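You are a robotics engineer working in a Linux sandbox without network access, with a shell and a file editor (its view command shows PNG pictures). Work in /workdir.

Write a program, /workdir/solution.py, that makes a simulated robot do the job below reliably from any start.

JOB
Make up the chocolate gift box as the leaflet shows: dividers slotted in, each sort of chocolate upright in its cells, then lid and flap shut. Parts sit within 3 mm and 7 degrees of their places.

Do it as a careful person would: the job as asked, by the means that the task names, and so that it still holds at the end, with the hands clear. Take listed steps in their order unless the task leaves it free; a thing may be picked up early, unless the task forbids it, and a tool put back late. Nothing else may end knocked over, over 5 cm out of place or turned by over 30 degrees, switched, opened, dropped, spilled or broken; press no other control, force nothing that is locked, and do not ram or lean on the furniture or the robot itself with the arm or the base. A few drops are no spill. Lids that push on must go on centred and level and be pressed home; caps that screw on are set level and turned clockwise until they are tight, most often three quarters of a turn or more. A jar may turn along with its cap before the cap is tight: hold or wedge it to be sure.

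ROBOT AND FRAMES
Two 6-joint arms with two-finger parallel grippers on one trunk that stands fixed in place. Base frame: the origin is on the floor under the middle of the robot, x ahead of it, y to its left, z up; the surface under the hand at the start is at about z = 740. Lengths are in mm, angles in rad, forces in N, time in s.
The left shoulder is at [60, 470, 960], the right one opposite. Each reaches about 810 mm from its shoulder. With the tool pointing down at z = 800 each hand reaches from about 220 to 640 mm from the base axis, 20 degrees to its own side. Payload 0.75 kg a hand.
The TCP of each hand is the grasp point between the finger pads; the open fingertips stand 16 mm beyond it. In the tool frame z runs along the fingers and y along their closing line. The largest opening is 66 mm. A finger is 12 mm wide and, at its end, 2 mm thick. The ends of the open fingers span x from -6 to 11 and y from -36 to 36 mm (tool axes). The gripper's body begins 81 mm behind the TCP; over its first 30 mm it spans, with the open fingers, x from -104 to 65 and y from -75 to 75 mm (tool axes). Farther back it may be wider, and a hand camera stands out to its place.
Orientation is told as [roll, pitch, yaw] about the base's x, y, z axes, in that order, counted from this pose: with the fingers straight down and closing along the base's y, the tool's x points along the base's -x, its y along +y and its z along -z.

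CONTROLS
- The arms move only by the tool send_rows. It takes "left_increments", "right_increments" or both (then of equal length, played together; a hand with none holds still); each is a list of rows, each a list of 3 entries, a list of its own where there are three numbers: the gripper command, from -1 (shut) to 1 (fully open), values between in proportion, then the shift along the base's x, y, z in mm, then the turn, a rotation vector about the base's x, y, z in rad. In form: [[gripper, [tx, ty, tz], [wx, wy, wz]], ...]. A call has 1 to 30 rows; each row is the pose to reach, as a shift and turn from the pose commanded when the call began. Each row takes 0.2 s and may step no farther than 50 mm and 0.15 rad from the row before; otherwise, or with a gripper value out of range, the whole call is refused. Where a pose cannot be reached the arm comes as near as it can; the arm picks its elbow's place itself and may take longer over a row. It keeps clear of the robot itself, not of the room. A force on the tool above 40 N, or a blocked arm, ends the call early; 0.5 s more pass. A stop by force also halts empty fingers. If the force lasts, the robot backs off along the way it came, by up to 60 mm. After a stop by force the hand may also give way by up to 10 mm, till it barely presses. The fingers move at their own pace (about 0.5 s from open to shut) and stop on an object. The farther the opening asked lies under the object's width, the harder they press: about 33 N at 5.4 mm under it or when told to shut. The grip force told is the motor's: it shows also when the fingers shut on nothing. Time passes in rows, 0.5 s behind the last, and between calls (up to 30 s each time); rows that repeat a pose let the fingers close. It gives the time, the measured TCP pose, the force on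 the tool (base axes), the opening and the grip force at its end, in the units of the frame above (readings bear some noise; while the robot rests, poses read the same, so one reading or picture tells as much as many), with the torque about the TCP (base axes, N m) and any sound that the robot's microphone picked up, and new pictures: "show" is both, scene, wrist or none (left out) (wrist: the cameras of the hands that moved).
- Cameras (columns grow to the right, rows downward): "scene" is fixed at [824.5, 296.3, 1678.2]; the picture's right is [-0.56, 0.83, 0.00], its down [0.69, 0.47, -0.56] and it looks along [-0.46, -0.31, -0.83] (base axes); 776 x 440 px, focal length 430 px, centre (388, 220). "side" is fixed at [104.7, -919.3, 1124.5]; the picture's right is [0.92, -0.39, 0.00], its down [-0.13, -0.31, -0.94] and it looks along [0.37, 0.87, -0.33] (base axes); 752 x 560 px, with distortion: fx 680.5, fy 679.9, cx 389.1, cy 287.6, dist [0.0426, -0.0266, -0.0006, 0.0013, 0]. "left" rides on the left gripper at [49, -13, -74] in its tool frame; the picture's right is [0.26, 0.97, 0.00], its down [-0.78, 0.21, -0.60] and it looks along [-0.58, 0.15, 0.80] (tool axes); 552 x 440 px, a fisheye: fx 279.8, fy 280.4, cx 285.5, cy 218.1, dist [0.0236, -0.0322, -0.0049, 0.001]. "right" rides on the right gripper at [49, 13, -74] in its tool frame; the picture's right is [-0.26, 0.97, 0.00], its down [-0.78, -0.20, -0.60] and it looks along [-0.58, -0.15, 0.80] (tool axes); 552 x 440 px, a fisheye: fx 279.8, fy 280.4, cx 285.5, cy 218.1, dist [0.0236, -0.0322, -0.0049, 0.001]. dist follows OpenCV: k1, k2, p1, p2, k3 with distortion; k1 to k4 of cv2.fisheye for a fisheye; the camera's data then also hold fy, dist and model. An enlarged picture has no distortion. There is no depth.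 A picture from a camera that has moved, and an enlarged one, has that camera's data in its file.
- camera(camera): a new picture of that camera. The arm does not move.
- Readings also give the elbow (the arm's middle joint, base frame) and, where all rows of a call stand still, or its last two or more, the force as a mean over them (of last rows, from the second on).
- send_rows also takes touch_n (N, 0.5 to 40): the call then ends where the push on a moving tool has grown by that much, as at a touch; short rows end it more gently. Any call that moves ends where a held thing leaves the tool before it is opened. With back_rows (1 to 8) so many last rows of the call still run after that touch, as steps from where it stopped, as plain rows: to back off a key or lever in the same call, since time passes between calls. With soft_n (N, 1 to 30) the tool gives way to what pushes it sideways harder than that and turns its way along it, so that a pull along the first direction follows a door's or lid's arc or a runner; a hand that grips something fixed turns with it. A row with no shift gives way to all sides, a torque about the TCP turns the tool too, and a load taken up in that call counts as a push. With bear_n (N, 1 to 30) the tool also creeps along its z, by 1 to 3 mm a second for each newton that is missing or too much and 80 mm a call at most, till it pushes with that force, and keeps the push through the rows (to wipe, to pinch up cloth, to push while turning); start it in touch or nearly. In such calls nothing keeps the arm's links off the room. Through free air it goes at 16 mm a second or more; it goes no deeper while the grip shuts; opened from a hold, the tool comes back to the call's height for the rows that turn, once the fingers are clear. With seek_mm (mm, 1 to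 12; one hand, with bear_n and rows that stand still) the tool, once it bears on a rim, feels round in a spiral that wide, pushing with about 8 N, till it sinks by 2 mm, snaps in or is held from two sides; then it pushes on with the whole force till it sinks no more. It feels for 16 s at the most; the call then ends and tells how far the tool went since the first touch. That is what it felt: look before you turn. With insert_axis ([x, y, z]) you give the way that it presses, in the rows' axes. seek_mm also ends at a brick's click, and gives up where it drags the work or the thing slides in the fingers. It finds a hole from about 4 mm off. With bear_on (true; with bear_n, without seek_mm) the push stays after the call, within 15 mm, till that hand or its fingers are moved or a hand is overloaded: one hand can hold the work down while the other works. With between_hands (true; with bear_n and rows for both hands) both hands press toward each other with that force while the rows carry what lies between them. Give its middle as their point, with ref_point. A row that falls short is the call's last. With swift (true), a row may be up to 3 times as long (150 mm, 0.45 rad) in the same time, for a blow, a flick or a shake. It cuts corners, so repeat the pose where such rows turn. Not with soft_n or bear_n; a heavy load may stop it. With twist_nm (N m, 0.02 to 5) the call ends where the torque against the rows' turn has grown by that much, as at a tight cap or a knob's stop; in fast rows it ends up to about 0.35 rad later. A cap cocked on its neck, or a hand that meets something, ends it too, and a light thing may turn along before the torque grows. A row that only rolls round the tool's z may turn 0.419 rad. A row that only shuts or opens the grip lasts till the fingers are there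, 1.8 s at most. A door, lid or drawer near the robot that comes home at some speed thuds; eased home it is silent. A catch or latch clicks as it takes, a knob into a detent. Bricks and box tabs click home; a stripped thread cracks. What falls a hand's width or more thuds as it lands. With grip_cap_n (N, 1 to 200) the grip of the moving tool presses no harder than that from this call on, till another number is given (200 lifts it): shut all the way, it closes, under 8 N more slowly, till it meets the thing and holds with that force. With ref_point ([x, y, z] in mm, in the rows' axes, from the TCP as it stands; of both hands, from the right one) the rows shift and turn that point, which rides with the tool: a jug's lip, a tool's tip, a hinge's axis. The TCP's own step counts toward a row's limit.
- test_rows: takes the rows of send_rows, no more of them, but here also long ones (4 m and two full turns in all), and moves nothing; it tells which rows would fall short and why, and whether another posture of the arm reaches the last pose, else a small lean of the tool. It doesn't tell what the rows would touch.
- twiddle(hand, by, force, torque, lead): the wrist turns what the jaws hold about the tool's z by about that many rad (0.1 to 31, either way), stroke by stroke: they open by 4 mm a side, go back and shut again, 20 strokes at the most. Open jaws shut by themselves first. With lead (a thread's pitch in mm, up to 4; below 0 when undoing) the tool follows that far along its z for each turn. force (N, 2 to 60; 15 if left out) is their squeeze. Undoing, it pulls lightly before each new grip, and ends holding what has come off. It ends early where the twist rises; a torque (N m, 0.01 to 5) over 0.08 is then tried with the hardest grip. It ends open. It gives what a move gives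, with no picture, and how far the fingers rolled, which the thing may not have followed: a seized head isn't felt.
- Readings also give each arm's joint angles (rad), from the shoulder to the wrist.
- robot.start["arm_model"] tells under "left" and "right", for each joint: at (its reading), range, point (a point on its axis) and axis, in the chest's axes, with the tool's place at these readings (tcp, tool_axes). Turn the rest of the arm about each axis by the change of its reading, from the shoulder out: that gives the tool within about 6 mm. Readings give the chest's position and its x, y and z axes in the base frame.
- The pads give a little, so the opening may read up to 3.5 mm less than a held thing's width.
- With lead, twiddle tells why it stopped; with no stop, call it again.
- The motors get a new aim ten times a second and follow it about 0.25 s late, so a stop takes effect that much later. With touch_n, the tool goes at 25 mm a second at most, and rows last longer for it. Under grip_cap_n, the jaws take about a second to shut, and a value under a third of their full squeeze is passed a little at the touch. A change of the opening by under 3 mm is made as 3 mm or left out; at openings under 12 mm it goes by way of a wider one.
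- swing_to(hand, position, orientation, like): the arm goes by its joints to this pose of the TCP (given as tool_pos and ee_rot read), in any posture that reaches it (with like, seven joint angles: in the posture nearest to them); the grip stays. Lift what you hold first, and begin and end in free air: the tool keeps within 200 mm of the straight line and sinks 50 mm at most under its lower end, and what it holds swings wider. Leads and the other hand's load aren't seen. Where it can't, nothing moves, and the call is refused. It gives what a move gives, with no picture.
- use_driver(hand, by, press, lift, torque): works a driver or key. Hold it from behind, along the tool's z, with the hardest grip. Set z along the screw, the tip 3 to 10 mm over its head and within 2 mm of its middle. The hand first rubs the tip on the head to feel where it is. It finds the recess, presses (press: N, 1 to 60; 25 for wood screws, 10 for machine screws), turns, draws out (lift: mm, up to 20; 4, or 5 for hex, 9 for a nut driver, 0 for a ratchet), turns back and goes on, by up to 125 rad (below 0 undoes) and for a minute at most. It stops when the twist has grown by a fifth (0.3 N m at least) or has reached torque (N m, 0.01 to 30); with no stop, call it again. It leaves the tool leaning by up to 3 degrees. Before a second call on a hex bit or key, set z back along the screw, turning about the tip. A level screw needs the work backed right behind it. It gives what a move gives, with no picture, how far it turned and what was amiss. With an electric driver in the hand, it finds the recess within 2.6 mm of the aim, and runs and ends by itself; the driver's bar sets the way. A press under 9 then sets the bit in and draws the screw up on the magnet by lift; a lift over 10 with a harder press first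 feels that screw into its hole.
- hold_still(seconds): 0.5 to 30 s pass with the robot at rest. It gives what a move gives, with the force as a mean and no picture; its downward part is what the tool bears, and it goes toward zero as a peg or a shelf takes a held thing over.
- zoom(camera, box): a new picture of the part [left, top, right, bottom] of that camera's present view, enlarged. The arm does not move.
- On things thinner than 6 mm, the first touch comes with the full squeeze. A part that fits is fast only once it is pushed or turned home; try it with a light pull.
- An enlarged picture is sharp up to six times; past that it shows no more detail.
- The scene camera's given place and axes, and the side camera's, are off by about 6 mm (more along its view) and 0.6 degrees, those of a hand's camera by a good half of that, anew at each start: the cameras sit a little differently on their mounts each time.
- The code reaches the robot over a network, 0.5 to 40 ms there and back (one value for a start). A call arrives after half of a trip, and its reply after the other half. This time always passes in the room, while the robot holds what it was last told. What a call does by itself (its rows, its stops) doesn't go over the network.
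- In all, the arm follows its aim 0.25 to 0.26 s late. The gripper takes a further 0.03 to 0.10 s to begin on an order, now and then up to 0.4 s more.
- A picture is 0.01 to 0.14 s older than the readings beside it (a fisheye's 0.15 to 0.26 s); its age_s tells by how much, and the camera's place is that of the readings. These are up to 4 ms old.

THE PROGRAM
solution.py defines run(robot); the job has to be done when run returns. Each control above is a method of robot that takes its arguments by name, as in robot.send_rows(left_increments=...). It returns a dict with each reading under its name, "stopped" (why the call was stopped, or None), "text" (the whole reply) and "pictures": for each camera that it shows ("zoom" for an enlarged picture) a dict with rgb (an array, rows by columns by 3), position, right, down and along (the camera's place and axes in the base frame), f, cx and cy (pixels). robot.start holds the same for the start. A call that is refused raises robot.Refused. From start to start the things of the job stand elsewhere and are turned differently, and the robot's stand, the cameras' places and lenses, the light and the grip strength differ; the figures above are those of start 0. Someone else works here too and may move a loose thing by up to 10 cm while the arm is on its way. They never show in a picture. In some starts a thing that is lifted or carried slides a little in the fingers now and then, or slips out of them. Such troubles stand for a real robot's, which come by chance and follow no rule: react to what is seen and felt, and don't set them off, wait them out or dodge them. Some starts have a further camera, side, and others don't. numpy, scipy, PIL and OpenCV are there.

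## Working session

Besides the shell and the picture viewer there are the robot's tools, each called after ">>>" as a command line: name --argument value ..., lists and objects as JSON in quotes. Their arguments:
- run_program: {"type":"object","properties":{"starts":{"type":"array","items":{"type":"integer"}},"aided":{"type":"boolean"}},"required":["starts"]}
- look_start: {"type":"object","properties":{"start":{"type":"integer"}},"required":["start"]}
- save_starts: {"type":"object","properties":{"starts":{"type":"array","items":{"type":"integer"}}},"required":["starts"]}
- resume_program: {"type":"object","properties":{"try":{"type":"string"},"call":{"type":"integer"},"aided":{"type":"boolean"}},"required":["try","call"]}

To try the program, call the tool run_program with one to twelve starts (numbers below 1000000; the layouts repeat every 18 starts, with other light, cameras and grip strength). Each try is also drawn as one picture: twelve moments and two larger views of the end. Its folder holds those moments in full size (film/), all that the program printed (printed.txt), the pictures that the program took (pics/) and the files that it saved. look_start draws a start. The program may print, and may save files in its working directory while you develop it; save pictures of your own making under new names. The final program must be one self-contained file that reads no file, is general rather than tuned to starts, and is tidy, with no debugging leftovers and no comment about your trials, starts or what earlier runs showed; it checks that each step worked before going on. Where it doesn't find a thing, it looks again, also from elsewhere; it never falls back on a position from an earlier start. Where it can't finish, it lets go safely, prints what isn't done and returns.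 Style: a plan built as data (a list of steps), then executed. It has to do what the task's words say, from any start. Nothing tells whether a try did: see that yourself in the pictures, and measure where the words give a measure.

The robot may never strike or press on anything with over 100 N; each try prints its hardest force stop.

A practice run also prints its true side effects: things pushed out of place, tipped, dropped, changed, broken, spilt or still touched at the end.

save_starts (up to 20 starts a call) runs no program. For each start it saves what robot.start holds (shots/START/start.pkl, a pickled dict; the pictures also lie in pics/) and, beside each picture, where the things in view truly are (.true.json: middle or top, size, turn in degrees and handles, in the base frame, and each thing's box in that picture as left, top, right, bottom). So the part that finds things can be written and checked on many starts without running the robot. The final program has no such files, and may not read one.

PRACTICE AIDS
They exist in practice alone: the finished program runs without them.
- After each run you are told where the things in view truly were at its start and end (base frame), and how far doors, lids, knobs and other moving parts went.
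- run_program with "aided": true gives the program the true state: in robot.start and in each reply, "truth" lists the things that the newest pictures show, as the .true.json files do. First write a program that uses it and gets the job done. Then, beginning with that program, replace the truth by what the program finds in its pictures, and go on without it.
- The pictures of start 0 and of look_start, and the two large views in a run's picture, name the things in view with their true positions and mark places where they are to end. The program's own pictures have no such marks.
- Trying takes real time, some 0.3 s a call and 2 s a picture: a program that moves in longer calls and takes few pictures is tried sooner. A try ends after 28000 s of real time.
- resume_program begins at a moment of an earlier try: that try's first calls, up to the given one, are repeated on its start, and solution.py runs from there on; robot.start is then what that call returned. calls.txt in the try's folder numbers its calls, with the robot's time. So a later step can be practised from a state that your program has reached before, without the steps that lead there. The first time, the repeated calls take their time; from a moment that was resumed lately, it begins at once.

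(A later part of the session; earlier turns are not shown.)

```bash
cd /workdir && ls -la . src && wc -l src/*.py
```

```text
.:
total 368
drwxr-xr-x  9 agent agent  4096 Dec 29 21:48 .
drwxr-xr-x 22 root  root   4096 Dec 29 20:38 ..
-rw-r--r--  1 agent agent  3623 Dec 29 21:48 dev.py
-rw-r--r--  1 agent agent   339 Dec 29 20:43 e1.py
-rw-r--r--  1 agent agent  1999 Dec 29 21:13 e10.py
-rw-r--r--  1 agent agent  1606 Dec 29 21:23 e11.py
-rw-r--r--  1 agent agent   900 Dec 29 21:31 e12.py
-rw-r--r--  1 agent agent   797 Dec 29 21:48 e13.py
-rw-r--r--  1 agent agent  1176 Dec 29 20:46 e2.py
-rw-r--r--  1 agent agent  1580 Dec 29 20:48 e3.py
-rw-r--r--  1 agent agent   954 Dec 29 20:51 e4.py
-rw-r--r--  1 agent agent   997 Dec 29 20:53 e5.py
-rw-r--r--  1 agent agent   801 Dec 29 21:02 e6.py
-rw-r--r--  1 agent agent  1038 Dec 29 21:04 e7.py
-rw-r--r--  1 agent agent  1049 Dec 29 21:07 e8.py
-rw-r--r--  1 agent agent   740 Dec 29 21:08 e9.py
-rw-r--r--  1 agent agent 68117 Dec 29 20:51 kin0.pkl
-rw-r--r--  1 agent agent  3455 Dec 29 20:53 lib0.py
drwxr-xr-x  3 agent agent  4096 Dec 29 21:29 m
-rwxr-xr-x  1 agent agent    72 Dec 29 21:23 mk.sh
-rw-r--r--  1 agent agent 12969 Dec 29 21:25 mock.py
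-rw-r--r--  1 agent agent   866 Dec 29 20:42 mont.py
-rw-r--r--  1 agent agent  2060 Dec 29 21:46 off.py
drwxr-xr-x  2 agent agent  4096 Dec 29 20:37 pics
-rw-r--r--  1 agent agent   340 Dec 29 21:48 res.py
drwxr-xr-x 32 agent agent  4096 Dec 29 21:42 runs
drwxr-xr-x 35 agent agent  4096 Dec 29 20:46 shots
-rw-r--r--  1 agent agent 91695 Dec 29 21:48 solution.py
drwxr-xr-x  2 agent agent  4096 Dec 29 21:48 src
drwxr-xr-x  3 agent agent  4096 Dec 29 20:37 start0
-rw-r--r--  1 agent agent  1337 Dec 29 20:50 t1.py
-rw-r--r--  1 agent agent   719 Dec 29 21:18 t10.py
-rw-r--r--  1 agent agent   853 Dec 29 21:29 t11.py
-rw-r--r--  1 agent agent  1001 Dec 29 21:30 t12.py
-rw-r--r--  1 agent agent   610 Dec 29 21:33 t13.py
-rw-r--r--  1 agent agent  1101 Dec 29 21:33 t14.py
-rw-r--r--  1 agent agent  1497 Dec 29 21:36 t15.py
-rw-r--r--  1 agent agent   968 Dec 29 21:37 t16.py
-rw-r--r--  1 agent agent   612 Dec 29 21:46 t17.py
-rw-r--r--  1 agent agent  1454 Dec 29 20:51 t2.py
-rw-r--r--  1 agent agent   724 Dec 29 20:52 t3.py
-rw-r--r--  1 agent agent   601 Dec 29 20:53 t4.py
-rw-r--r--  1 agent agent  1243 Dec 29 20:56 t5.py
-rw-r--r--  1 agent agent  2970 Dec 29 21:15 t6.py
-rw-r--r--  1 agent agent  1649 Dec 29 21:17 t7.py
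-rw-r--r--  1 agent agent  1292 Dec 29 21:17 t8.py
-rw-r--r--  1 agent agent  3998 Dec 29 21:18 t9.py
drwxr-xr-x  2 agent agent  4096 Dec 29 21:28 v
-rw-r--r--  1 agent agent  4972 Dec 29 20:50 vis0.py

src:
total 116
drwxr-xr-x 2 agent agent  4096 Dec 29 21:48 .
drwxr-xr-x 9 agent agent  4096 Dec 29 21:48 ..
-rw-r--r-- 1 agent agent  2617 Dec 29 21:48 a_base.py
-rw-r--r-- 1 agent agent  8190 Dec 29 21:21 b_arm.py
-rw-r--r-- 1 agent agent  6633 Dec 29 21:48 c_view.py
-rw-r--r-- 1 agent agent  7923 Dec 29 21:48 d_solids.py
-rw-r--r-- 1 agent agent  9530 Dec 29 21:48 e_choc.py
-rw-r--r-- 1 agent agent  5933 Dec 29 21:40 f_hand.py
-rw-r--r-- 1 agent agent  4497 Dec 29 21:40 g_bench.py
-rw-r--r-- 1 agent agent 11347 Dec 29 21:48 h_worker.py
-rw-r--r-- 1 agent agent  6257 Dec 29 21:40 i_survey.py
-rw-r--r-- 1 agent agent  5301 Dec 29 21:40 j_box.py
-rw-r--r-- 1 agent agent  6338 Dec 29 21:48 k_div.py
-rw-r--r-- 1 agent agent 12709 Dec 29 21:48 l_pack.py
   95 src/a_base.py
  165 src/b_arm.py
  153 src/c_view.py
  151 src/d_solids.py
  180 src/e_choc.py
  113 src/f_hand.py
   81 src/g_bench.py
  220 src/h_worker.py
  111 src/i_survey.py
  106 src/j_box.py
  137 src/k_div.py
  252 src/l_pack.py
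 1764 total
```

```bash
cd /workdir && cat src/a_base.py src/b_arm.py src/c_view.py
```

```text
"""Makes up the chocolate gift box: dividers, chocolates, lid and flap.

The arms are soft and their readings are some millimetres and degrees off, so every
fine move is steered by fitting models of the parts to the hand cameras' pictures.
Lengths are in mm, angles in rad, and poses are 4 x 4 matrices.
"""
from copy import copy
from dataclasses import dataclass, field
from itertools import product

import cv2
import numpy as np
from numpy.linalg import inv, norm
from scipy import ndimage
from scipy.optimize import least_squares
from scipy.spatial.transform import Rotation

TABLE = 740.0
UP = np.array([0.0, 0.0, 1.0])


class Trouble(Exception):
    """A step did not work out; the message says what was seen."""


# ------------------------------------------------------------------ geometry

def turn(vector):
    return cv2.Rodrigues(np.asarray(vector, float))[0]


def turn_of(matrix):
    return Rotation.from_matrix(matrix).as_rotvec()


def frame(rotation=np.eye(3), origin=(0, 0, 0)):
    pose = np.zeros(rotation.shape[:-2] + (4, 4))
    pose[..., :3, :3], pose[..., :3, 3], pose[..., 3, 3] = rotation, origin, 1
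    return pose


def flat(x, y, z, yaw=0.0):
    return frame(turn([0, 0, yaw]), [x, y, z])


def nudge(six):
    return frame(turn(six[3:]), six[:3])


def six_of(pose):
    return np.r_[pose[:3, 3], turn_of(pose[:3, :3])]


def shifted(pose, shift):
    return frame(pose[..., :3, :3], pose[..., :3, 3] + shift)


def carry(pose, points):
    """Points moved by a pose, or by each of a stack of poses."""
    origin = pose[:3, 3] if pose.ndim == 2 else pose[:, None, :3, 3]
    return np.asarray(points, float) @ pose[..., :3, :3].swapaxes(-1, -2) + origin


def unit(vector):
    vector = np.asarray(vector, float)
    return vector / np.maximum(norm(vector, axis=-1, keepdims=True), 1e-9)


def yaw_of(pose):
    return np.arctan2(pose[1, 0], pose[0, 0])


def levelled(pose, height=TABLE):
    return flat(pose[0, 3], pose[1, 3], height, yaw_of(pose))


def wrap(angle, period=2 * np.pi):
    return (angle + period / 2) % period - period / 2


def angle_between(a, b):
    return np.arccos(np.clip(unit(a) @ unit(b), -1, 1))


def turn_onto(a, b):
    """The shortest rotation that takes direction a to direction b."""
    axis = np.cross(a, b)
    if norm(axis) < 1e-9:
        axis = np.cross(a, [0.6, 0.8, 0.0])
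    return turn(unit(axis) * angle_between(a, b))


def tool_turn(yaw, pitch=0.0):
    """Fingers down, looking along yaw; a positive pitch leans the wrist toward the camera's side."""
    return turn([0, 0, yaw]) @ turn([0, -pitch, 0]) @ np.diag([-1.0, 1.0, -1.0])


# ------------------------------------------------------------------ arms

UPPER_ARM, FOREARM, HAND, ELBOW_SET = 305.9, 299.6, 199.6, 0.1974
FLANGE = np.array([[0.0, 0, 1], [0, 1, 0], [-1, 0, 0]])
JOINT_LOW = np.array([-1.9, -1.0, 0.62, -1.9, 0.25, -2.95])
JOINT_HIGH = np.array([1.9, 1.19, 2.75, 1.9, 2.12, 2.95])
OPEN = 66.0


def about(axis, angles):
    """Rotations about the x, y or z axis."""
    matrix = np.zeros(np.shape(angles) + (3, 3))
    a, b = (axis + 1) % 3, (axis + 2) % 3
    matrix[..., axis, axis] = 1
    matrix[..., a, a] = matrix[..., b, b] = np.cos(angles)
    matrix[..., b, a], matrix[..., a, b] = np.sin(angles), -np.sin(angles)
    return matrix


def forward(shoulder, joints):
    """The tool pose for six joint angles (or for a stack of them)."""
    q = np.moveaxis(joints, -1, 0)
    upper, fore = about(2, q[0]) @ about(1, q[1] + ELBOW_SET), about(2, q[0]) @ about(1, q[1] + q[2] - np.pi / 2)
    rotation = fore @ about(0, q[3]) @ about(1, q[4]) @ about(0, q[5]) @ FLANGE
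    return frame(rotation, shoulder + UPPER_ARM * upper[..., 2] + FOREARM * fore[..., 0] + HAND * rotation[..., 2])


def inverse(shoulder, pose):
    """Joint angles for a tool pose (or a stack of poses), elbow up."""
    w = pose[..., :3, 3] - HAND * pose[..., :3, 2] - shoulder
    waist, level, far = np.arctan2(w[..., 1], w[..., 0]), norm(w[..., :2], axis=-1), norm(w, axis=-1)
    upper = np.arctan2(level, w[..., 2]) - np.arccos(
        np.clip((UPPER_ARM ** 2 + far ** 2 - FOREARM ** 2) / (2 * UPPER_ARM * far), -1, 1))
    bend = np.arccos(np.clip((far ** 2 - UPPER_ARM ** 2 - FOREARM ** 2) / (2 * UPPER_ARM * FOREARM), -1, 1))
    fore = about(2, waist) @ about(1, upper + bend - np.pi / 2)
    m = fore.swapaxes(-1, -2) @ pose[..., :3, :3] @ FLANGE.T
    return np.stack([waist, upper - ELBOW_SET, bend + ELBOW_SET, np.arctan2(m[..., 1, 0], -m[..., 2, 0]),
                     np.arccos(np.clip(m[..., 0, 0], -1, 1)), np.arctan2(m[..., 0, 1], m[..., 0, 2])], -1)


def subdivide(start, goal, step=49.0, angle=0.148):
    """Poses along the straight way from start to goal, in steps that a row allows."""
    shift, swing = goal[:3, 3] - start[:3, 3], turn_of(goal[:3, :3] @ start[:3, :3].T)
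    count = int(np.ceil(max(norm(shift) / step, norm(swing) / angle, 1e-3)))
    return [frame(turn(swing * k / count) @ start[:3, :3], start[:3, 3] + shift * k / count)
            for k in range(1, count + 1)]


class Arm:
    """One arm. Poses are best estimates of the true ones; joint friction is made up for."""

    def __init__(self, robot, name):
        self.robot, self.name = robot, name
        self.side = 1 if name == "left" else -1
        self.shoulder = np.add(robot.start["arm_model"][name]["point"][1], robot.start["chest position"])
        self.bias = np.zeros(6)                                 # true joints less read joints
        self.sag = np.array([0, 13, 9, 0, 0, 0]) * 1e-3         # read less commanded, mid-friction
        self.band = np.array([5, 11, 8, 3, 3, 6]) * 1e-3        # half the friction band
        self.last_way = np.zeros(6)
        self.opening, self.cap, self.clicked = OPEN, 200, False
        self.note(robot.start)
        self.command, self.adrift = self.read, True             # adrift: the command is only guessed

    def note(self, reply):
        rotation = Rotation.from_euler("xyz", reply[self.name + "_ee_rot"]).as_matrix() @ tool_turn(0)
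        self.read = frame(rotation, reply[self.name + "_tool_pos"])
        self.joints = inverse(self.shoulder, self.read)
        self.width = reply[self.name + "_width"]
        self.clicked |= "click" in reply.get("text", "")
        self.reply = reply

    @property
    def pose(self):
        return self.pose_at(self.joints)

    def pose_at(self, joints):
        return forward(self.shoulder, joints + self.bias)

    def joints_for(self, pose):
        return inverse(self.shoulder, pose) - self.bias

    def slack(self, pose):
        """How far the joints stay from their limits; below zero the pose is out of reach."""
        q = self.joints_for(pose)
        return np.minimum(q - JOINT_LOW, JOINT_HIGH - q).min(-1)

    def play(self, commands, **options):
        """Sends commanded poses as rows."""
        grip = float(np.clip(2 * self.opening / OPEN - 1, -1, 1))
        while commands:
            rows = []
            for pose in commands[:30]:
                swing = turn_of(pose[:3, :3] @ self.command[:3, :3].T)
                if rows and (norm(swing) > 2.6 or norm(swing - rows[-1][2]) > 0.1495):
                    break
                rows.append([grip, (pose[:3, 3] - self.command[:3, 3]).tolist(), swing.tolist()])
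            self.note(self.robot.send_rows(**{self.name + "_increments": rows}, **options))
            if self.reply["stopped"] or "out of reach" in self.reply["text"]:
                self.command, self.adrift = forward(self.shoulder, self.joints - self.sag), True
                self.last_way[:] = 0
                raise Trouble(f"the {self.name} arm stopped: {self.reply['stopped'] or 'out of reach'}")
            self.command, commands = commands[len(rows) - 1], commands[len(rows):]

    def anchor(self):
        """In free air, sets the robot's own command to a known pose."""
        pose = forward(self.shoulder, self.joints - self.sag)
        angles = Rotation.from_matrix(pose[:3, :3] @ tool_turn(0)).as_euler("xyz")
        self.note(self.robot.swing_to(hand=self.name, position=pose[:3, 3].tolist(), orientation=angles.tolist(),
                                      like=list(self.reply[self.name + "_joint angles"])))
        self.command, self.adrift = pose, False

    def follow(self, path, learn=True, still=6e-4):
        """Runs through joint positions, each joint leading by its friction."""
        began, before = self.joints, self.joints
        commands = [self.command]
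        way = np.zeros(6)
        for index, q in enumerate(path):
            way = np.where(abs(q - before) > still, np.sign(q - before), way)
            goals = [q - self.sag + way * self.band]
            if index == 0 and len(path) > 1:
                goals.insert(0, before - self.sag + 0.8 * way * self.band)
            for goal in goals:
                commands += subdivide(commands[-1], forward(self.shoulder, goal))
            before = q
        self.play(commands[1:])
        if learn:
            missed = np.clip(self.joints - path[-1], -0.02, 0.02) * (way != 0)
            reversed_nearby = (way * self.last_way < 0) & (abs(path[-1] - began).max() < 0.1)
            wider = np.clip(self.band - 0.25 * missed * way * reversed_nearby, 0.001, 0.02) - self.band
            self.band += wider
            self.sag += 0.8 * missed + wider * way
        self.last_way = np.where(way != 0, way, self.last_way)

    def move(self, *goals, step=12.0, learn=True):
        """Goes along straight ways through the goals."""
        poses = [self.pose]
        for goal in goals:
            poses += subdivide(poses[-1], goal, step, step / 200)
        path = self.joints_for(np.array(poses[1:]))
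        if (path < JOINT_LOW - 0.09).any() or (path > JOINT_HIGH + [0, 0.03, 0, 0, 0.07, 0.09]).any():
            raise Trouble(f"the {self.name} arm can't reach there")
        self.follow(path, learn)

    def error(self, goal):
        """Level and upright distance, and angle, from a pose."""
        pose = self.pose
        gap = goal[:3, 3] - pose[:3, 3]
        return np.array([norm(gap[:2]), abs(gap[2]), norm(turn_of(goal[:3, :3] @ pose[:3, :3].T))])

    def settle(self, goal, level=0.6, upright=1.0, angle=0.012, tries=8):
        """Moves, then corrects until the readings agree with the goal."""
        for _ in range(tries):
            if (self.error(goal) < [level, upright, angle]).all():
                break
            self.move(goal)

    def grip(self, opening, cap=None, rows=3):
        self.opening = opening
        options = {}
        if cap is not None and cap != self.cap:
            self.cap, options = cap, {"grip_cap_n": cap}
        rest = forward(self.shoulder, self.joints - self.sag)
        self.play(subdivide(self.command, rest) + [rest] * (rows - 1), **options)


# ------------------------------------------------------------------ pictures and edge fitting

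class View:
    """An enlarged picture, with the best estimate of the camera's pose."""

    def __init__(self, picture, pose, tint):
        self.rgb = cv2.GaussianBlur(picture["rgb"].astype(np.float32), (0, 0), 0.7)
        self.focal, self.centre = picture["f"], np.array([picture["cx"], picture["cy"]])
        self.size = np.array(self.rgb.shape[1::-1])
        self.pose = pose
        self.hidden = np.zeros(self.rgb.shape[:2], np.float32)
        red, _, blue = np.moveaxis(self.rgb, -1, 0)
        self.tone = (blue - red) / (blue + red + 12)            # blue high, gold low
        self.light = np.sqrt(self.rgb.mean(-1) / 255)
        logs = np.log(self.rgb + 4)
        self.chroma = logs[..., ::2] - logs[..., 1:2] - np.float32(tint)    # red and blue over green; table: zero
        self.yellow = -self.chroma[..., 1]
        self.ruddy = self.chroma[..., 0] - 0.15 * self.yellow

    def pixel(self, seen):
        """Pixels of points given in the camera's frame."""
        return seen[..., :2] / np.maximum(seen[..., 2:], 3.0) * self.focal + self.centre

    def spot(self, points):
        return self.pixel(carry(inv(self.pose), points))

    def ray(self, pixels):
        return np.concatenate([(pixels - self.centre) / self.focal, np.ones_like(pixels[..., :1])], -1)

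    def ground(self, pixels, height):
        """Where the pixels' rays meet a level plane."""
        rays = self.ray(np.asarray(pixels, float)) @ self.pose[:3, :3].T
        return self.pose[:3, 3] + rays * (height - self.pose[2, 3]) / np.minimum(rays[..., 2:], -1e-3)

    def plan(self, height):
        """Where each pixel's ray meets a level plane."""
        return self.ground(np.stack(np.meshgrid(*map(np.arange, self.size)), -1), height)

    def clear(self, pixels):
        inside = ((pixels > 3) & (pixels < self.size - 4)).all(-1)
        return inside & (sample(self.hidden, pixels) < 0.1)

    def hide(self, seen):
        """Marks the outline of these points, in the camera's frame, as covered."""
        if (seen[:, 2] > 3).any():
            outline = np.clip(self.pixel(seen), -2e4, 2e4).astype(np.int32)
            cv2.fillConvexPoly(self.hidden, cv2.convexHull(outline), 1.0)

    def without(self, shapes):
        """The same picture with more things, given by their corners, marked as covered."""
        view = copy(self)
        view.hidden = self.hidden.copy()
        for corners in shapes:
            view.hide(carry(inv(self.pose), corners))
        return view


def ramp(values, low, high):
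    return np.clip((values - low) / (high - low), 0, 1)


def sample(image, pixels):
    if pixels.size == 0:
        return np.zeros(pixels.shape[:-1] + image.shape[2:], np.float32)
    grid = pixels.reshape(len(pixels), -1, 2).astype(np.float32)
    values = cv2.remap(image, grid, None, cv2.INTER_LINEAR, borderMode=cv2.BORDER_REPLICATE)
    return values.reshape(pixels.shape[:-1] + image.shape[2:])


def steepest(profiles, offsets, reach):
    """Where each profile rises most (or changes most, if in colour), favouring the middle, and by how much."""
    rise, offsets = profiles[:, 4:] - profiles[:, :-4], offsets[2:-2]
    if rise.ndim == 3:
        rise = np.tanh(3 * norm(rise, axis=2)) / 3
    best = (rise * np.exp(-0.5 * (offsets / reach) ** 2))[:, 1:-1].argmax(1) + 1
    rows = np.arange(len(best))
    before, peak, after = rise[rows, best - 1], rise[rows, best], rise[rows, best + 1]
    fine = np.clip(0.5 * (before - after) / np.minimum(before - 2 * peak + after, -1e-6), -1, 1)
    return offsets[best] + 0.5 * fine, peak


@dataclass
class Edges:
    """Points on a model's edges, with the places where a picture shows them."""
    view: View
    points: np.ndarray
    pixels: np.ndarray
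    normals: np.ndarray
    expected: int

    def misses(self, pose):
        return ((self.view.pixel(carry(pose, self.points)) - self.pixels) * self.normals).sum(1)

    def agreeing(self, pose):
        return int((abs(self.misses(pose)) < 1.2).sum())


def outline(view, pose, corners, spacing=3.0):
    """Points on the outline of a convex shape, their pixels and the outward normals there."""
    pixels = view.pixel(carry(pose, corners))
    hull = cv2.convexHull(pixels.astype(np.float32), returnPoints=False)[:, 0]
    ahead = np.roll(hull, -1)
    sides = pixels[ahead] - pixels[hull]
    run = np.r_[0, np.cumsum(norm(sides, axis=1))]
    side, share = np.divmod(np.interp(np.arange(0.5, run[-1], spacing), run, np.arange(len(run))), 1)
    side = side.astype(int)
    points = corners[hull[side]] + (corners[ahead[side]] - corners[hull[side]]) * share[:, None]
    return points, view.pixel(carry(pose, points)), unit(sides[side, ::-1] * [1, -1])


def find_edges(view, image, points, pixels, normals, reach, least):
    """Looks along each normal for the place where the image rises."""
    offsets = np.arange(-reach - 2, reach + 2.01, 0.5)
    profiles = sample(image, pixels[:, None] + normals[:, None] * offsets[:, None])
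    offset, rise = steepest(profiles, offsets, reach)
    found = rise > least
    return Edges(view, points[found], (pixels + normals * offset[:, None])[found], normals[found], len(points))


def fit(place, find, spread, reaches, grain=0.5):
    """Fits parameters so that models lie on their edges.

    place(x) gives the models' poses in their cameras, and find(poses, reach) their edges; spread is
    how far each parameter may be off. Returns the parameters, their uncertainty and the edges.
    """
    spread = np.asarray(spread, float)
    x = np.zeros(len(spread))
    for reach in reaches:
        found = find(place(x * spread), reach)
        scale = max(grain, reach / 5)

        def misses(x):
            return np.concatenate([edges.misses(pose) for edges, pose in zip(found, place(x * spread))]) / scale

        gaps = misses(x)
        slopes = np.stack([(misses(x + 1e-3 * way) - gaps) / 1e-3 for way in np.eye(len(x))], 1)
        step = np.zeros(len(x))
        for stage in (3, 2, 1, 1, 1, 1):
            weights = 0.3 / (1 + ((gaps + slopes @ step) / stage) ** 2)
            certainty = slopes.T @ (slopes * weights[:, None]) + np.eye(len(x))
            step = -np.linalg.solve(certainty, slopes.T @ (gaps * weights) + x)
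        x += step
    return x * spread, np.sqrt(np.diag(inv(certainty))) * spread, found


def narrowing(reach):
    """Search reaches in pixels, from wide to fine."""
    reaches = [3.0, 2.5]
    while reaches[0] < reach:
        reaches.insert(0, min(reaches[0] * 1.7, reach))
    return reaches[:1] + reaches
```

```bash
cd /workdir && cat src/d_solids.py src/e_choc.py
```

```text
# ------------------------------------------------------------------ the box and its dividers

BLUE, PLAIN, GOLD = 1, 0, -1


@dataclass
class Solid:
    """Blocks (low and high corner), the tone of their faces along x, y and z, and points on edges."""
    blocks: np.ndarray
    tones: np.ndarray
    points: np.ndarray
    directions: np.ndarray

    def cast(self, pose, rays):
        """Distance along each camera ray, and the tone that it meets."""
        eye, rays = inv(pose)[:3, 3], rays @ pose[:3, :3]
        crossings = (self.blocks - eye)[None] / np.where(abs(rays) < 1e-9, 1e-9, rays)[:, None, None]
        entries = crossings.min(2)
        near, far = entries.max(2), crossings.max(2).min(2)
        near = np.where((far >= near) & (near > 0), near, np.inf)
        rows, block = np.arange(len(rays)), near.argmin(1)
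        tone = self.tones[block, entries[rows, block].argmax(1)]
        return near[rows, block], np.where(np.isfinite(near[rows, block]), tone, PLAIN)


def solid(blocks, tones, outlines, spacing=4.0):
    points, directions = [], []
    for outline in outlines:
        for a, b in zip(np.array(outline, float), np.array(outline[1:], float)):
            count = max(2, int(norm(b - a) / spacing))
            points += [a + (b - a) * (k + 1) / (count + 1) for k in range(count)]
            directions += [unit(b - a)] * count
    return Solid(np.array(blocks, float), np.array([np.broadcast_to(tone, 3) for tone in tones]),
                 np.array(points), np.array(directions))


def ring(x, y, wide, low, high):
    """The four blocks of a rectangular frame."""
    return [[[-x, -y, low], [x, wide - y, high]], [[-x, y - wide, low], [x, y, high]],
            [[-x, -y, low], [wide - x, y, high]], [[x - wide, -y, low], [x, y, high]]]


def loop(x, y, z):
    return [[x, y, z], [x, -y, z], [-x, -y, z], [-x, y, z], [x, y, z]]


# The box's frame: origin on the table, x along its length, y toward the hinge.
HALF_X, HALF_Y, RIM, WALL, LINER_TOP, FLOOR, PITCH = 87.0, 66.8, 34.2, 3.4, 26.1, 4.0, 41.0
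BOX = solid(ring(HALF_X, HALF_Y, WALL, 0, RIM) + ring(HALF_X - WALL, HALF_Y - WALL, 3.2, 0, LINER_TOP)
            + [[[WALL - HALF_X, WALL - HALF_Y, 0], [HALF_X - WALL, HALF_Y - WALL, FLOOR]]],
            [BLUE] * 4 + [PLAIN] * 5,
            [loop(HALF_X, HALF_Y, RIM)[:4], loop(HALF_X, HALF_Y, 0), loop(HALF_X - WALL, HALF_Y - WALL, RIM),
             loop(HALF_X - WALL, HALF_Y - WALL, LINER_TOP)]
            + [[[x, y, 0], [x, y, RIM]] for x, y, _ in loop(HALF_X, HALF_Y, 0)[:4]])
LID = solid(ring(HALF_X, HALF_Y, 9.0, 0, 3.4), [(PLAIN, PLAIN, BLUE)] * 4,
            [loop(x, y, z) for x, y in ((HALF_X, HALF_Y), (HALF_X - 9, HALF_Y - 9)) for z in (0, 3.4)], 8.0)
FLAP = solid([[[-86, -31, 0], [86, 0, 2.5]]], [BLUE],
             [[[-86, 0, z], [-86, -31, z], [86, -31, z], [86, 0, z]] for z in (0, 2.5)], 8.0)
LID_OPEN, FLAP_SHUT = 2.09, np.pi / 2


def lid_pose(angle):
    return nudge([0, HALF_Y, RIM + 0.8, -angle, 0, 0]) @ flat(0, -HALF_Y, 0)


def flap_pose(lid_angle, angle):
    return lid_pose(lid_angle) @ nudge([0, -HALF_Y, 1.5, angle, 0, 0])


def solid_edges(view, model, pose, reach, beside=()):
    """Finds a solid's visible edges between different tones; beside lists other (solid, pose) pairs."""
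    def cast(rays):
        distances, tones = np.transpose([other.cast(where, rays) for other, where in ((model, pose), *beside)],
                                        (1, 0, 2))
        return distances.min(0), tones[distances.argmin(0), np.arange(len(rays))]

    seen = carry(pose, model.points)
    pixels = view.pixel(seen)
    normals = unit(view.pixel(carry(pose, model.points + 0.1 * model.directions)) - pixels)[:, ::-1] * [1, -1]
    keep = np.flatnonzero((seen[:, 2] > 15) & view.clear(pixels))
    seen, pixels, normals = seen[keep], pixels[keep], normals[keep]
    step = cast(view.ray(pixels + 1.2 * normals))[1] - cast(view.ray(pixels - 1.2 * normals))[1]
    shown = (cast(seen)[0] > 1 - 0.4 / seen[:, 2]) & (step != 0)
    return find_edges(view, view.tone, model.points[keep][shown], pixels[shown],
                      (normals * np.sign(step)[:, None])[shown], reach, 0.09)


def divider_solid(half, notches, notches_up):
    """A divider, with its origin in the middle of its lower edge and x along it."""
    mouth, back = (DIVIDER_HIGH, 0.0) if notches_up else (0.0, DIVIDER_HIGH)
    middle = DIVIDER_HIGH / 2
    ends = [-half] + [x + side * 1.7 for x in notches for side in (-1, 1)] + [half]
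    teeth = list(zip(ends[::2], ends[1::2]))
    blocks = [np.sort([[a, -1.5, z], [b, 1.5, middle]], 0)
              for a, b, z in [(-half, half, back)] + [(a, b, mouth) for a, b in teeth]]
    profile = [(x, z) for a, b in teeth for x, z in ((a, middle), (a, mouth), (b, mouth), (b, middle))]
    profile = [(-half, back)] + profile[1:-1] + [(half, back), (-half, back)]
    return solid(blocks, [(PLAIN, GOLD, PLAIN)] * len(blocks),
                 [[[x, y, z] for x, z in profile] for y in (-1.5, 1.5)], 3.5)


DIVIDER_HIGH = 22.0
DIVIDER_HALF = {"long": 83.5, "short": 63.0}
DIVIDERS = {"long": divider_solid(DIVIDER_HALF["long"], (-PITCH, 0, PITCH), True),
            "short": divider_solid(DIVIDER_HALF["short"], (-PITCH / 2, PITCH / 2), False)}
SLOTS = ([("long", flat(0, y * PITCH, FLOOR)) for y in (0.5, -0.5)]
         + [("short", flat(x * PITCH, 0, FLOOR, np.pi / 2)) for x in (1, 0, -1)])
# The leaflet's pattern, seen from above with the hinge at the top.
PATTERN = [["foil", "star", "nut", "star"],
           ["nut", "foil", "foil", "nut"],
           ["star", "nut", "star", "foil"]]
CELLS = [(sort, np.array([(column - 1.5) * PITCH, (1 - row) * PITCH, FLOOR]))
         for row, sorts in enumerate(PATTERN) for column, sort in enumerate(sorts)]


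def all_edges(view, parts, reach, count=None):
    """Edges of the first so many (solid, pose) pairs, where the others don't cover them."""
    return [solid_edges(view, model, pose, reach, parts[:k] + parts[k + 1:])
            for k, (model, pose) in enumerate(parts[:count])]


def share_agreeing(found, poses):
    return sum(edges.agreeing(pose) for edges, pose in zip(found, poses)) / max(sum(e.expected for e in found), 40)


def box_guesses(view, around, within):
    """The likeliest poses of the open box, from the picture's blue parts."""
    blue = ((view.tone > 0.33) & (view.hidden == 0)).astype(np.uint8)
    scale = view.focal / max(view.pose[2, 3] - TABLE, 150)
    near = np.exp(-0.5 * (cv2.distanceTransform(1 - blue, cv2.DIST_L2, 3) / (7 * scale)) ** 2)
    likely = np.where(view.hidden > 0, 0.35, near).astype(np.float32)
    likely[[0, -1]] = likely[:, [0, -1]] = 0.25
    unlikely = cv2.GaussianBlur(blue.astype(np.float32), (0, 0), 3 * scale)
    rim = solid([], [], [loop(HALF_X - 2, HALF_Y - 2, RIM - 3)], 20).points
    flap = [[x, -16, 0] for x in range(-75, 76, 25)]
    painted = np.vstack([rim, carry(lid_pose(LID_OPEN), rim * [1, 1, 0]), carry(flap_pose(LID_OPEN, 0), flap)])
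    middle = np.array([[x, y, 0] for x in (-50, -17, 17, 50) for y in (-30, 0, 30)])
    bare = np.vstack([middle + 25 * UP, carry(lid_pose(LID_OPEN), middle),
                      solid([], [], [loop(HALF_X + 22, HALF_Y + 22, 15)[:4]], 45).points])
    steps = np.arange(-within, within + 1, 9.0)
    places = np.array([[around[0] + x, around[1] + y, TABLE] for x, y in product(steps, steps)])
    best = []
    for yaw in np.radians(np.arange(0, 360, 6)):
        score = sum(weight * sample(image, view.spot(places[:, None] + points @ about(2, yaw).T)).mean(1)
                    for weight, image, points in ((1, likely, painted), (-0.8, unlikely, bare)))
        best.append((score.max(), flat(*places[score.argmax()], yaw)))
    scores = np.array([score for score, _ in best])
    peaks = np.flatnonzero(scores >= ndimage.maximum_filter1d(scores, 7, mode="wrap"))
    return [best[k][1] for k in sorted(peaks, key=lambda k: -scores[k])[:3]]


# ------------------------------------------------------------------ chocolates

HEIGHT = {"foil": 27.0, "star": 25.0, "nut": 24.0}
CUP_RADIUS, CUP_TOP, BODY_RADIUS = 13.5, 10.5, 12.25
CIRCLE = np.stack([np.cos(np.arange(24) * np.pi / 12), np.sin(np.arange(24) * np.pi / 12)], 1)


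def lathed(*profile):
    return np.array([[*(radius * way), z] for radius, z in profile for way in CIRCLE])


# Each sort as convex pieces from the bottom up: (colour, corners).
CUP = ("cocoa", lathed((12.6, 0), (14.2, CUP_TOP)))
PIECES = {"foil": [CUP, ("red", lathed((12.7, CUP_TOP), (12.7, 21), (10, 26)))],
          "star": [CUP, ("cream", lathed((13.1, CUP_TOP), (12.7, 22), (11.3, 24.5))),
                   ("star", lathed((4.5, 25)))],
          "nut": [CUP, ("cocoa", lathed((13.2, CUP_TOP), (13.2, 19), (9, 21.5), (4, 22.5))),
                  ("orange", lathed((3.5, 22.5), (2.6, 24), (1, 25)))]}
SOLE = lathed((10.5, 0))
POSTURES = ([np.eye(3), about(0, np.pi)]
            + [about(2, yaw) @ about(1, np.pi / 2) for yaw in np.radians(np.arange(0, 360, 22.5))])


@dataclass(eq=False)
class Chocolate:
    """The pose has its origin under the cup and z toward the top."""
    sort: str
    pose: np.ndarray

    @property
    def middle(self):
        return carry(self.pose, [0, 0, HEIGHT[self.sort] / 2])

    @property
    def axis(self):
        return self.pose[:3, 2]


def resting(sort, posture, place):
    """The pose of a chocolate that rests in this posture with its middle over a point of its support."""
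    half = HEIGHT[sort] / 2
    return frame(posture, place + UP * (half if abs(posture[2, 2]) > 0.7 else CUP_RADIUS) - half * posture[:, 2])


def chocolate_hull(sort, margin=0.5):
    return lathed((CUP_RADIUS + margin, -margin), (CUP_RADIUS + margin, HEIGHT[sort] + margin))


def layers(sort, pose):
    """A chocolate's pieces from the back to the front, for a pose in the camera's frame."""
    height = inv(pose)[2, 3]
    cup, body, *garnish = PIECES[sort]
    if height > CUP_TOP + 8:
        return [cup, body] + garnish * int(height > 45 or sort == "nut")
    return garnish * (sort == "nut") + [body, cup] + [(sort + " sole", SOLE)] * int(height < -8)


def colour_evidence(view):
    """For each colour of a chocolate, how much each pixel speaks for it rather than for the background."""
    red, dark = ramp(view.ruddy, 0.85, 1.15), ramp(view.light, 0.62, 0.48)
    cocoa = ramp(view.ruddy + 0.1 * dark, 0.32, 0.46) * (1 - red)
    bright = ramp(view.light, 0.42, 0.55) * (1 - cocoa) * (1 - red)
    cream = bright * ramp(view.yellow + 0.4 * ramp(view.light, 0.85, 1.05) ** 2, 0.13, 0.25) * ramp(view.yellow, 0.8, 0.55)
    orange = ramp(view.light, 0.48, 0.6) * ramp(view.yellow, 0.45, 0.65) * ramp(view.ruddy, 0.7, 0.5)
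    maps = {"cocoa": 1.8 * cocoa + 0.8 * red - 0.8, "red": 2.2 * red + 0.8 * cocoa - 1,
            "cream": 0.9 * cream - 0.3 - 0.6 * np.maximum(cocoa, red), "orange": 5 * orange - 1.5, "star": 3 * cocoa - 0.5,
            "foil sole": 1.5 * np.maximum(cocoa, red) - 0.6, "star sole": cream + 0.3 * cocoa - 0.2,
            "around": -np.maximum(cocoa, red)}
    maps["nut sole"] = maps["cocoa"]
    return {colour: (image * (view.hidden == 0)).astype(np.float32) for colour, image in maps.items()}


def painted(view, sort, pose, size, to_patch):
    """Masks of the colours that a chocolate shows in a patch of the picture."""
    labels, pieces = np.zeros((size, size), np.uint8), layers(sort, pose)
    for number, (_, corners) in enumerate(pieces, 1):
        pixels = 16 * to_patch(view.pixel(carry(pose, corners)))
        cv2.fillConvexPoly(labels, cv2.convexHull(pixels.astype(np.int32)), number, shift=4)
    inside = (labels > 0).astype(np.float32)
    around = cv2.dilate(inside, np.ones((9, 9))) - cv2.dilate(inside, np.ones((3, 3)))
    return [("around", around)] + [(colour, inside * (labels == number)) for number, (colour, _) in enumerate(pieces, 1)]


def match_chocolate(view, evidence, guesses, within):
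    """Slides each guess over the picture; returns (score, chocolate) pairs, the best first. A fair score is 0.5."""
    seen = carry(inv(view.pose), guesses[0].middle)
    way = unit(seen)
    across = unit(np.cross([0, 1, 0], way))
    axes = np.stack([across, np.cross(way, across)])
    pixel = view.pixel(seen)
    stretch = (view.pixel(seen + axes) - pixel)                     # pixels for each mm across the view
    steps = np.arange(-24 - within, 24.5 + within)
    grid = pixel + np.stack(np.meshgrid(steps, steps), -1) @ stretch
    patches = {colour: sample(image, grid) * view.clear(grid) for colour, image in evidence.items()}
    to_patch = lambda pixels: (pixels - pixel) @ inv(stretch) + 24
    matches = []
    for guess in guesses:
        masks = painted(view, guess.sort, inv(view.pose) @ guess.pose, 49, to_patch)
        scores = sum(cv2.matchTemplate(patches[colour], mask, cv2.TM_CCORR) for colour, mask in masks) / 600
        shift = (np.array(np.unravel_index(scores.argmax(), scores.shape))[::-1] - within) @ axes @ view.pose[:3, :3].T
        sight = guess.middle + shift - view.pose[:3, 3]
        level = shift - sight * shift[2] / min(sight[2], -0.3 * norm(sight))
        matches.append((scores.max(), Chocolate(guess.sort, shifted(guess.pose, level))))
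    return sorted(matches, key=lambda match: -match[0])


def chocolate_edges(view, sort, pose, reach):
    """The outlines of a chocolate's pieces, where a picture shows them."""
    spacing = max(1.5, 0.8 * view.focal / pose[2, 3])
    images = {"cocoa": ramp(view.ruddy, 0.6, 0.15), "red": ramp(view.ruddy, 1.3, 0.5),
              "cream": np.dstack([view.light, view.chroma]), "orange": 2 * ramp(view.light, 0.8, 0.3)}
    pieces = [piece for piece in layers(sort, pose) if piece[0] in images]
    hulls = [cv2.convexHull(view.pixel(carry(pose, corners)).astype(np.float32)) for _, corners in pieces]
    found = []
    for k, (colour, corners) in enumerate(pieces):
        points, pixels, normals = outline(view, pose, corners, spacing)
        over = [np.array([cv2.pointPolygonTest(hull, tuple(pixel), True) > -1 for pixel in pixels]) for hull in hulls]
        shown = view.clear(pixels) & ~np.any(over[k + 1:], 0)
        image = images[colour]
        for behind in range(k):
            if colour == "cocoa":
                inner = shown & over[behind]
                shown &= ~inner
                if pieces[behind][0] in ("red", "cream"):
                    image_behind = -images["red"] if pieces[behind][0] == "red" else image
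                    found.append(find_edges(view, image_behind, points[inner], pixels[inner], normals[inner], reach, 0.1))
        found.append(find_edges(view, image, points[shown], pixels[shown], normals[shown], reach, 0.06))
    return Edges(view, *(np.vstack([getattr(edges, name) for edges in found]) for name in ("points", "pixels", "normals")),
                 sum(edges.expected for edges in found))


def fit_chocolate(view, guess, spread, axes=np.eye(3)):
    """Fits a chocolate's outlines. Spread: how far it may be off along and about the axes."""
    def moved(x):
        return frame(turn(axes @ x[3:]), guess.middle + axes @ x[:3]) @ shifted(guess.pose, -guess.middle)

    scale = view.focal / norm(guess.middle - view.pose[:3, 3])
    x, _, found = fit(lambda x: [inv(view.pose) @ moved(x)],
                      lambda poses, reach: [chocolate_edges(view, guess.sort, poses[0], reach)],
                      spread, narrowing(max(2.5 * scale, 4))[:-1], grain=max(0.5, 0.3 * scale))
    misses = abs(found[0].misses(inv(view.pose) @ moved(x)))
    return Chocolate(guess.sort, moved(x)), (misses < max(0.7 * scale, 1.2)).sum() / max(found[0].expected, 30)


def rest_guesses(places):
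    return [Chocolate(sort, resting(sort, posture, place)) for place in places for sort in HEIGHT for posture in POSTURES]


def identify(view, places, within):
    """The chocolate that a close picture shows near one of these points of support, or None."""
    evidence = colour_evidence(view)
    matches = match_chocolate(view, evidence, rest_guesses(places), within)
    rivals = []
    for score, each in matches:
        if score > max(0.15, matches[0][0] - 0.3) and len(rivals) < 5 and not any(
                each.sort == rival.sort and each.axis @ rival.axis > 0.6 for rival in rivals):
            rivals.append(each)
    best, most = None, 0.9
    for each in rivals:
        each, share = fit_chocolate(view, each, [5, 5, 8, 0.06, 0.06, 0.3 if abs(each.axis[2]) < 0.7 else 0.01])
        merit = match_chocolate(view, evidence, [each], 1)[0][0] + share
        if share > 0.45 and merit > most:
            best, most = each, merit
    return best


def chocolate_marks(view, evidence):
    """Points of the table near which a picture shows chocolate colours."""
    plan = view.plan(TABLE + 20)
    x, y, _ = np.moveaxis(plan, -1, 0)
    scale = view.focal / np.maximum(carry(inv(view.pose), plan.reshape(-1, 3))[:, 2], 1).reshape(x.shape)
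    marked = ((np.maximum(evidence["cocoa"], evidence["red"]) > 0.4) & (x > 190) & (x < 740) & (abs(y) < 600)
              & (scale > 0.45))
    grid = np.zeros((400, 250), np.float32)
    np.add.at(grid, ((y[marked] / 3 + 200).astype(int), (x[marked] / 3).astype(int)), 1 / (9 * scale[marked] ** 2))
    grid = cv2.GaussianBlur(grid, (0, 0), 2.3)
    rows, columns = np.nonzero((grid > 0.06) & (grid >= ndimage.maximum_filter(grid, 7)))
    return [np.array([3 * column + 1.5, 3 * (row - 200) + 1.5, TABLE + 20]) for row, column in zip(rows, columns)]
```

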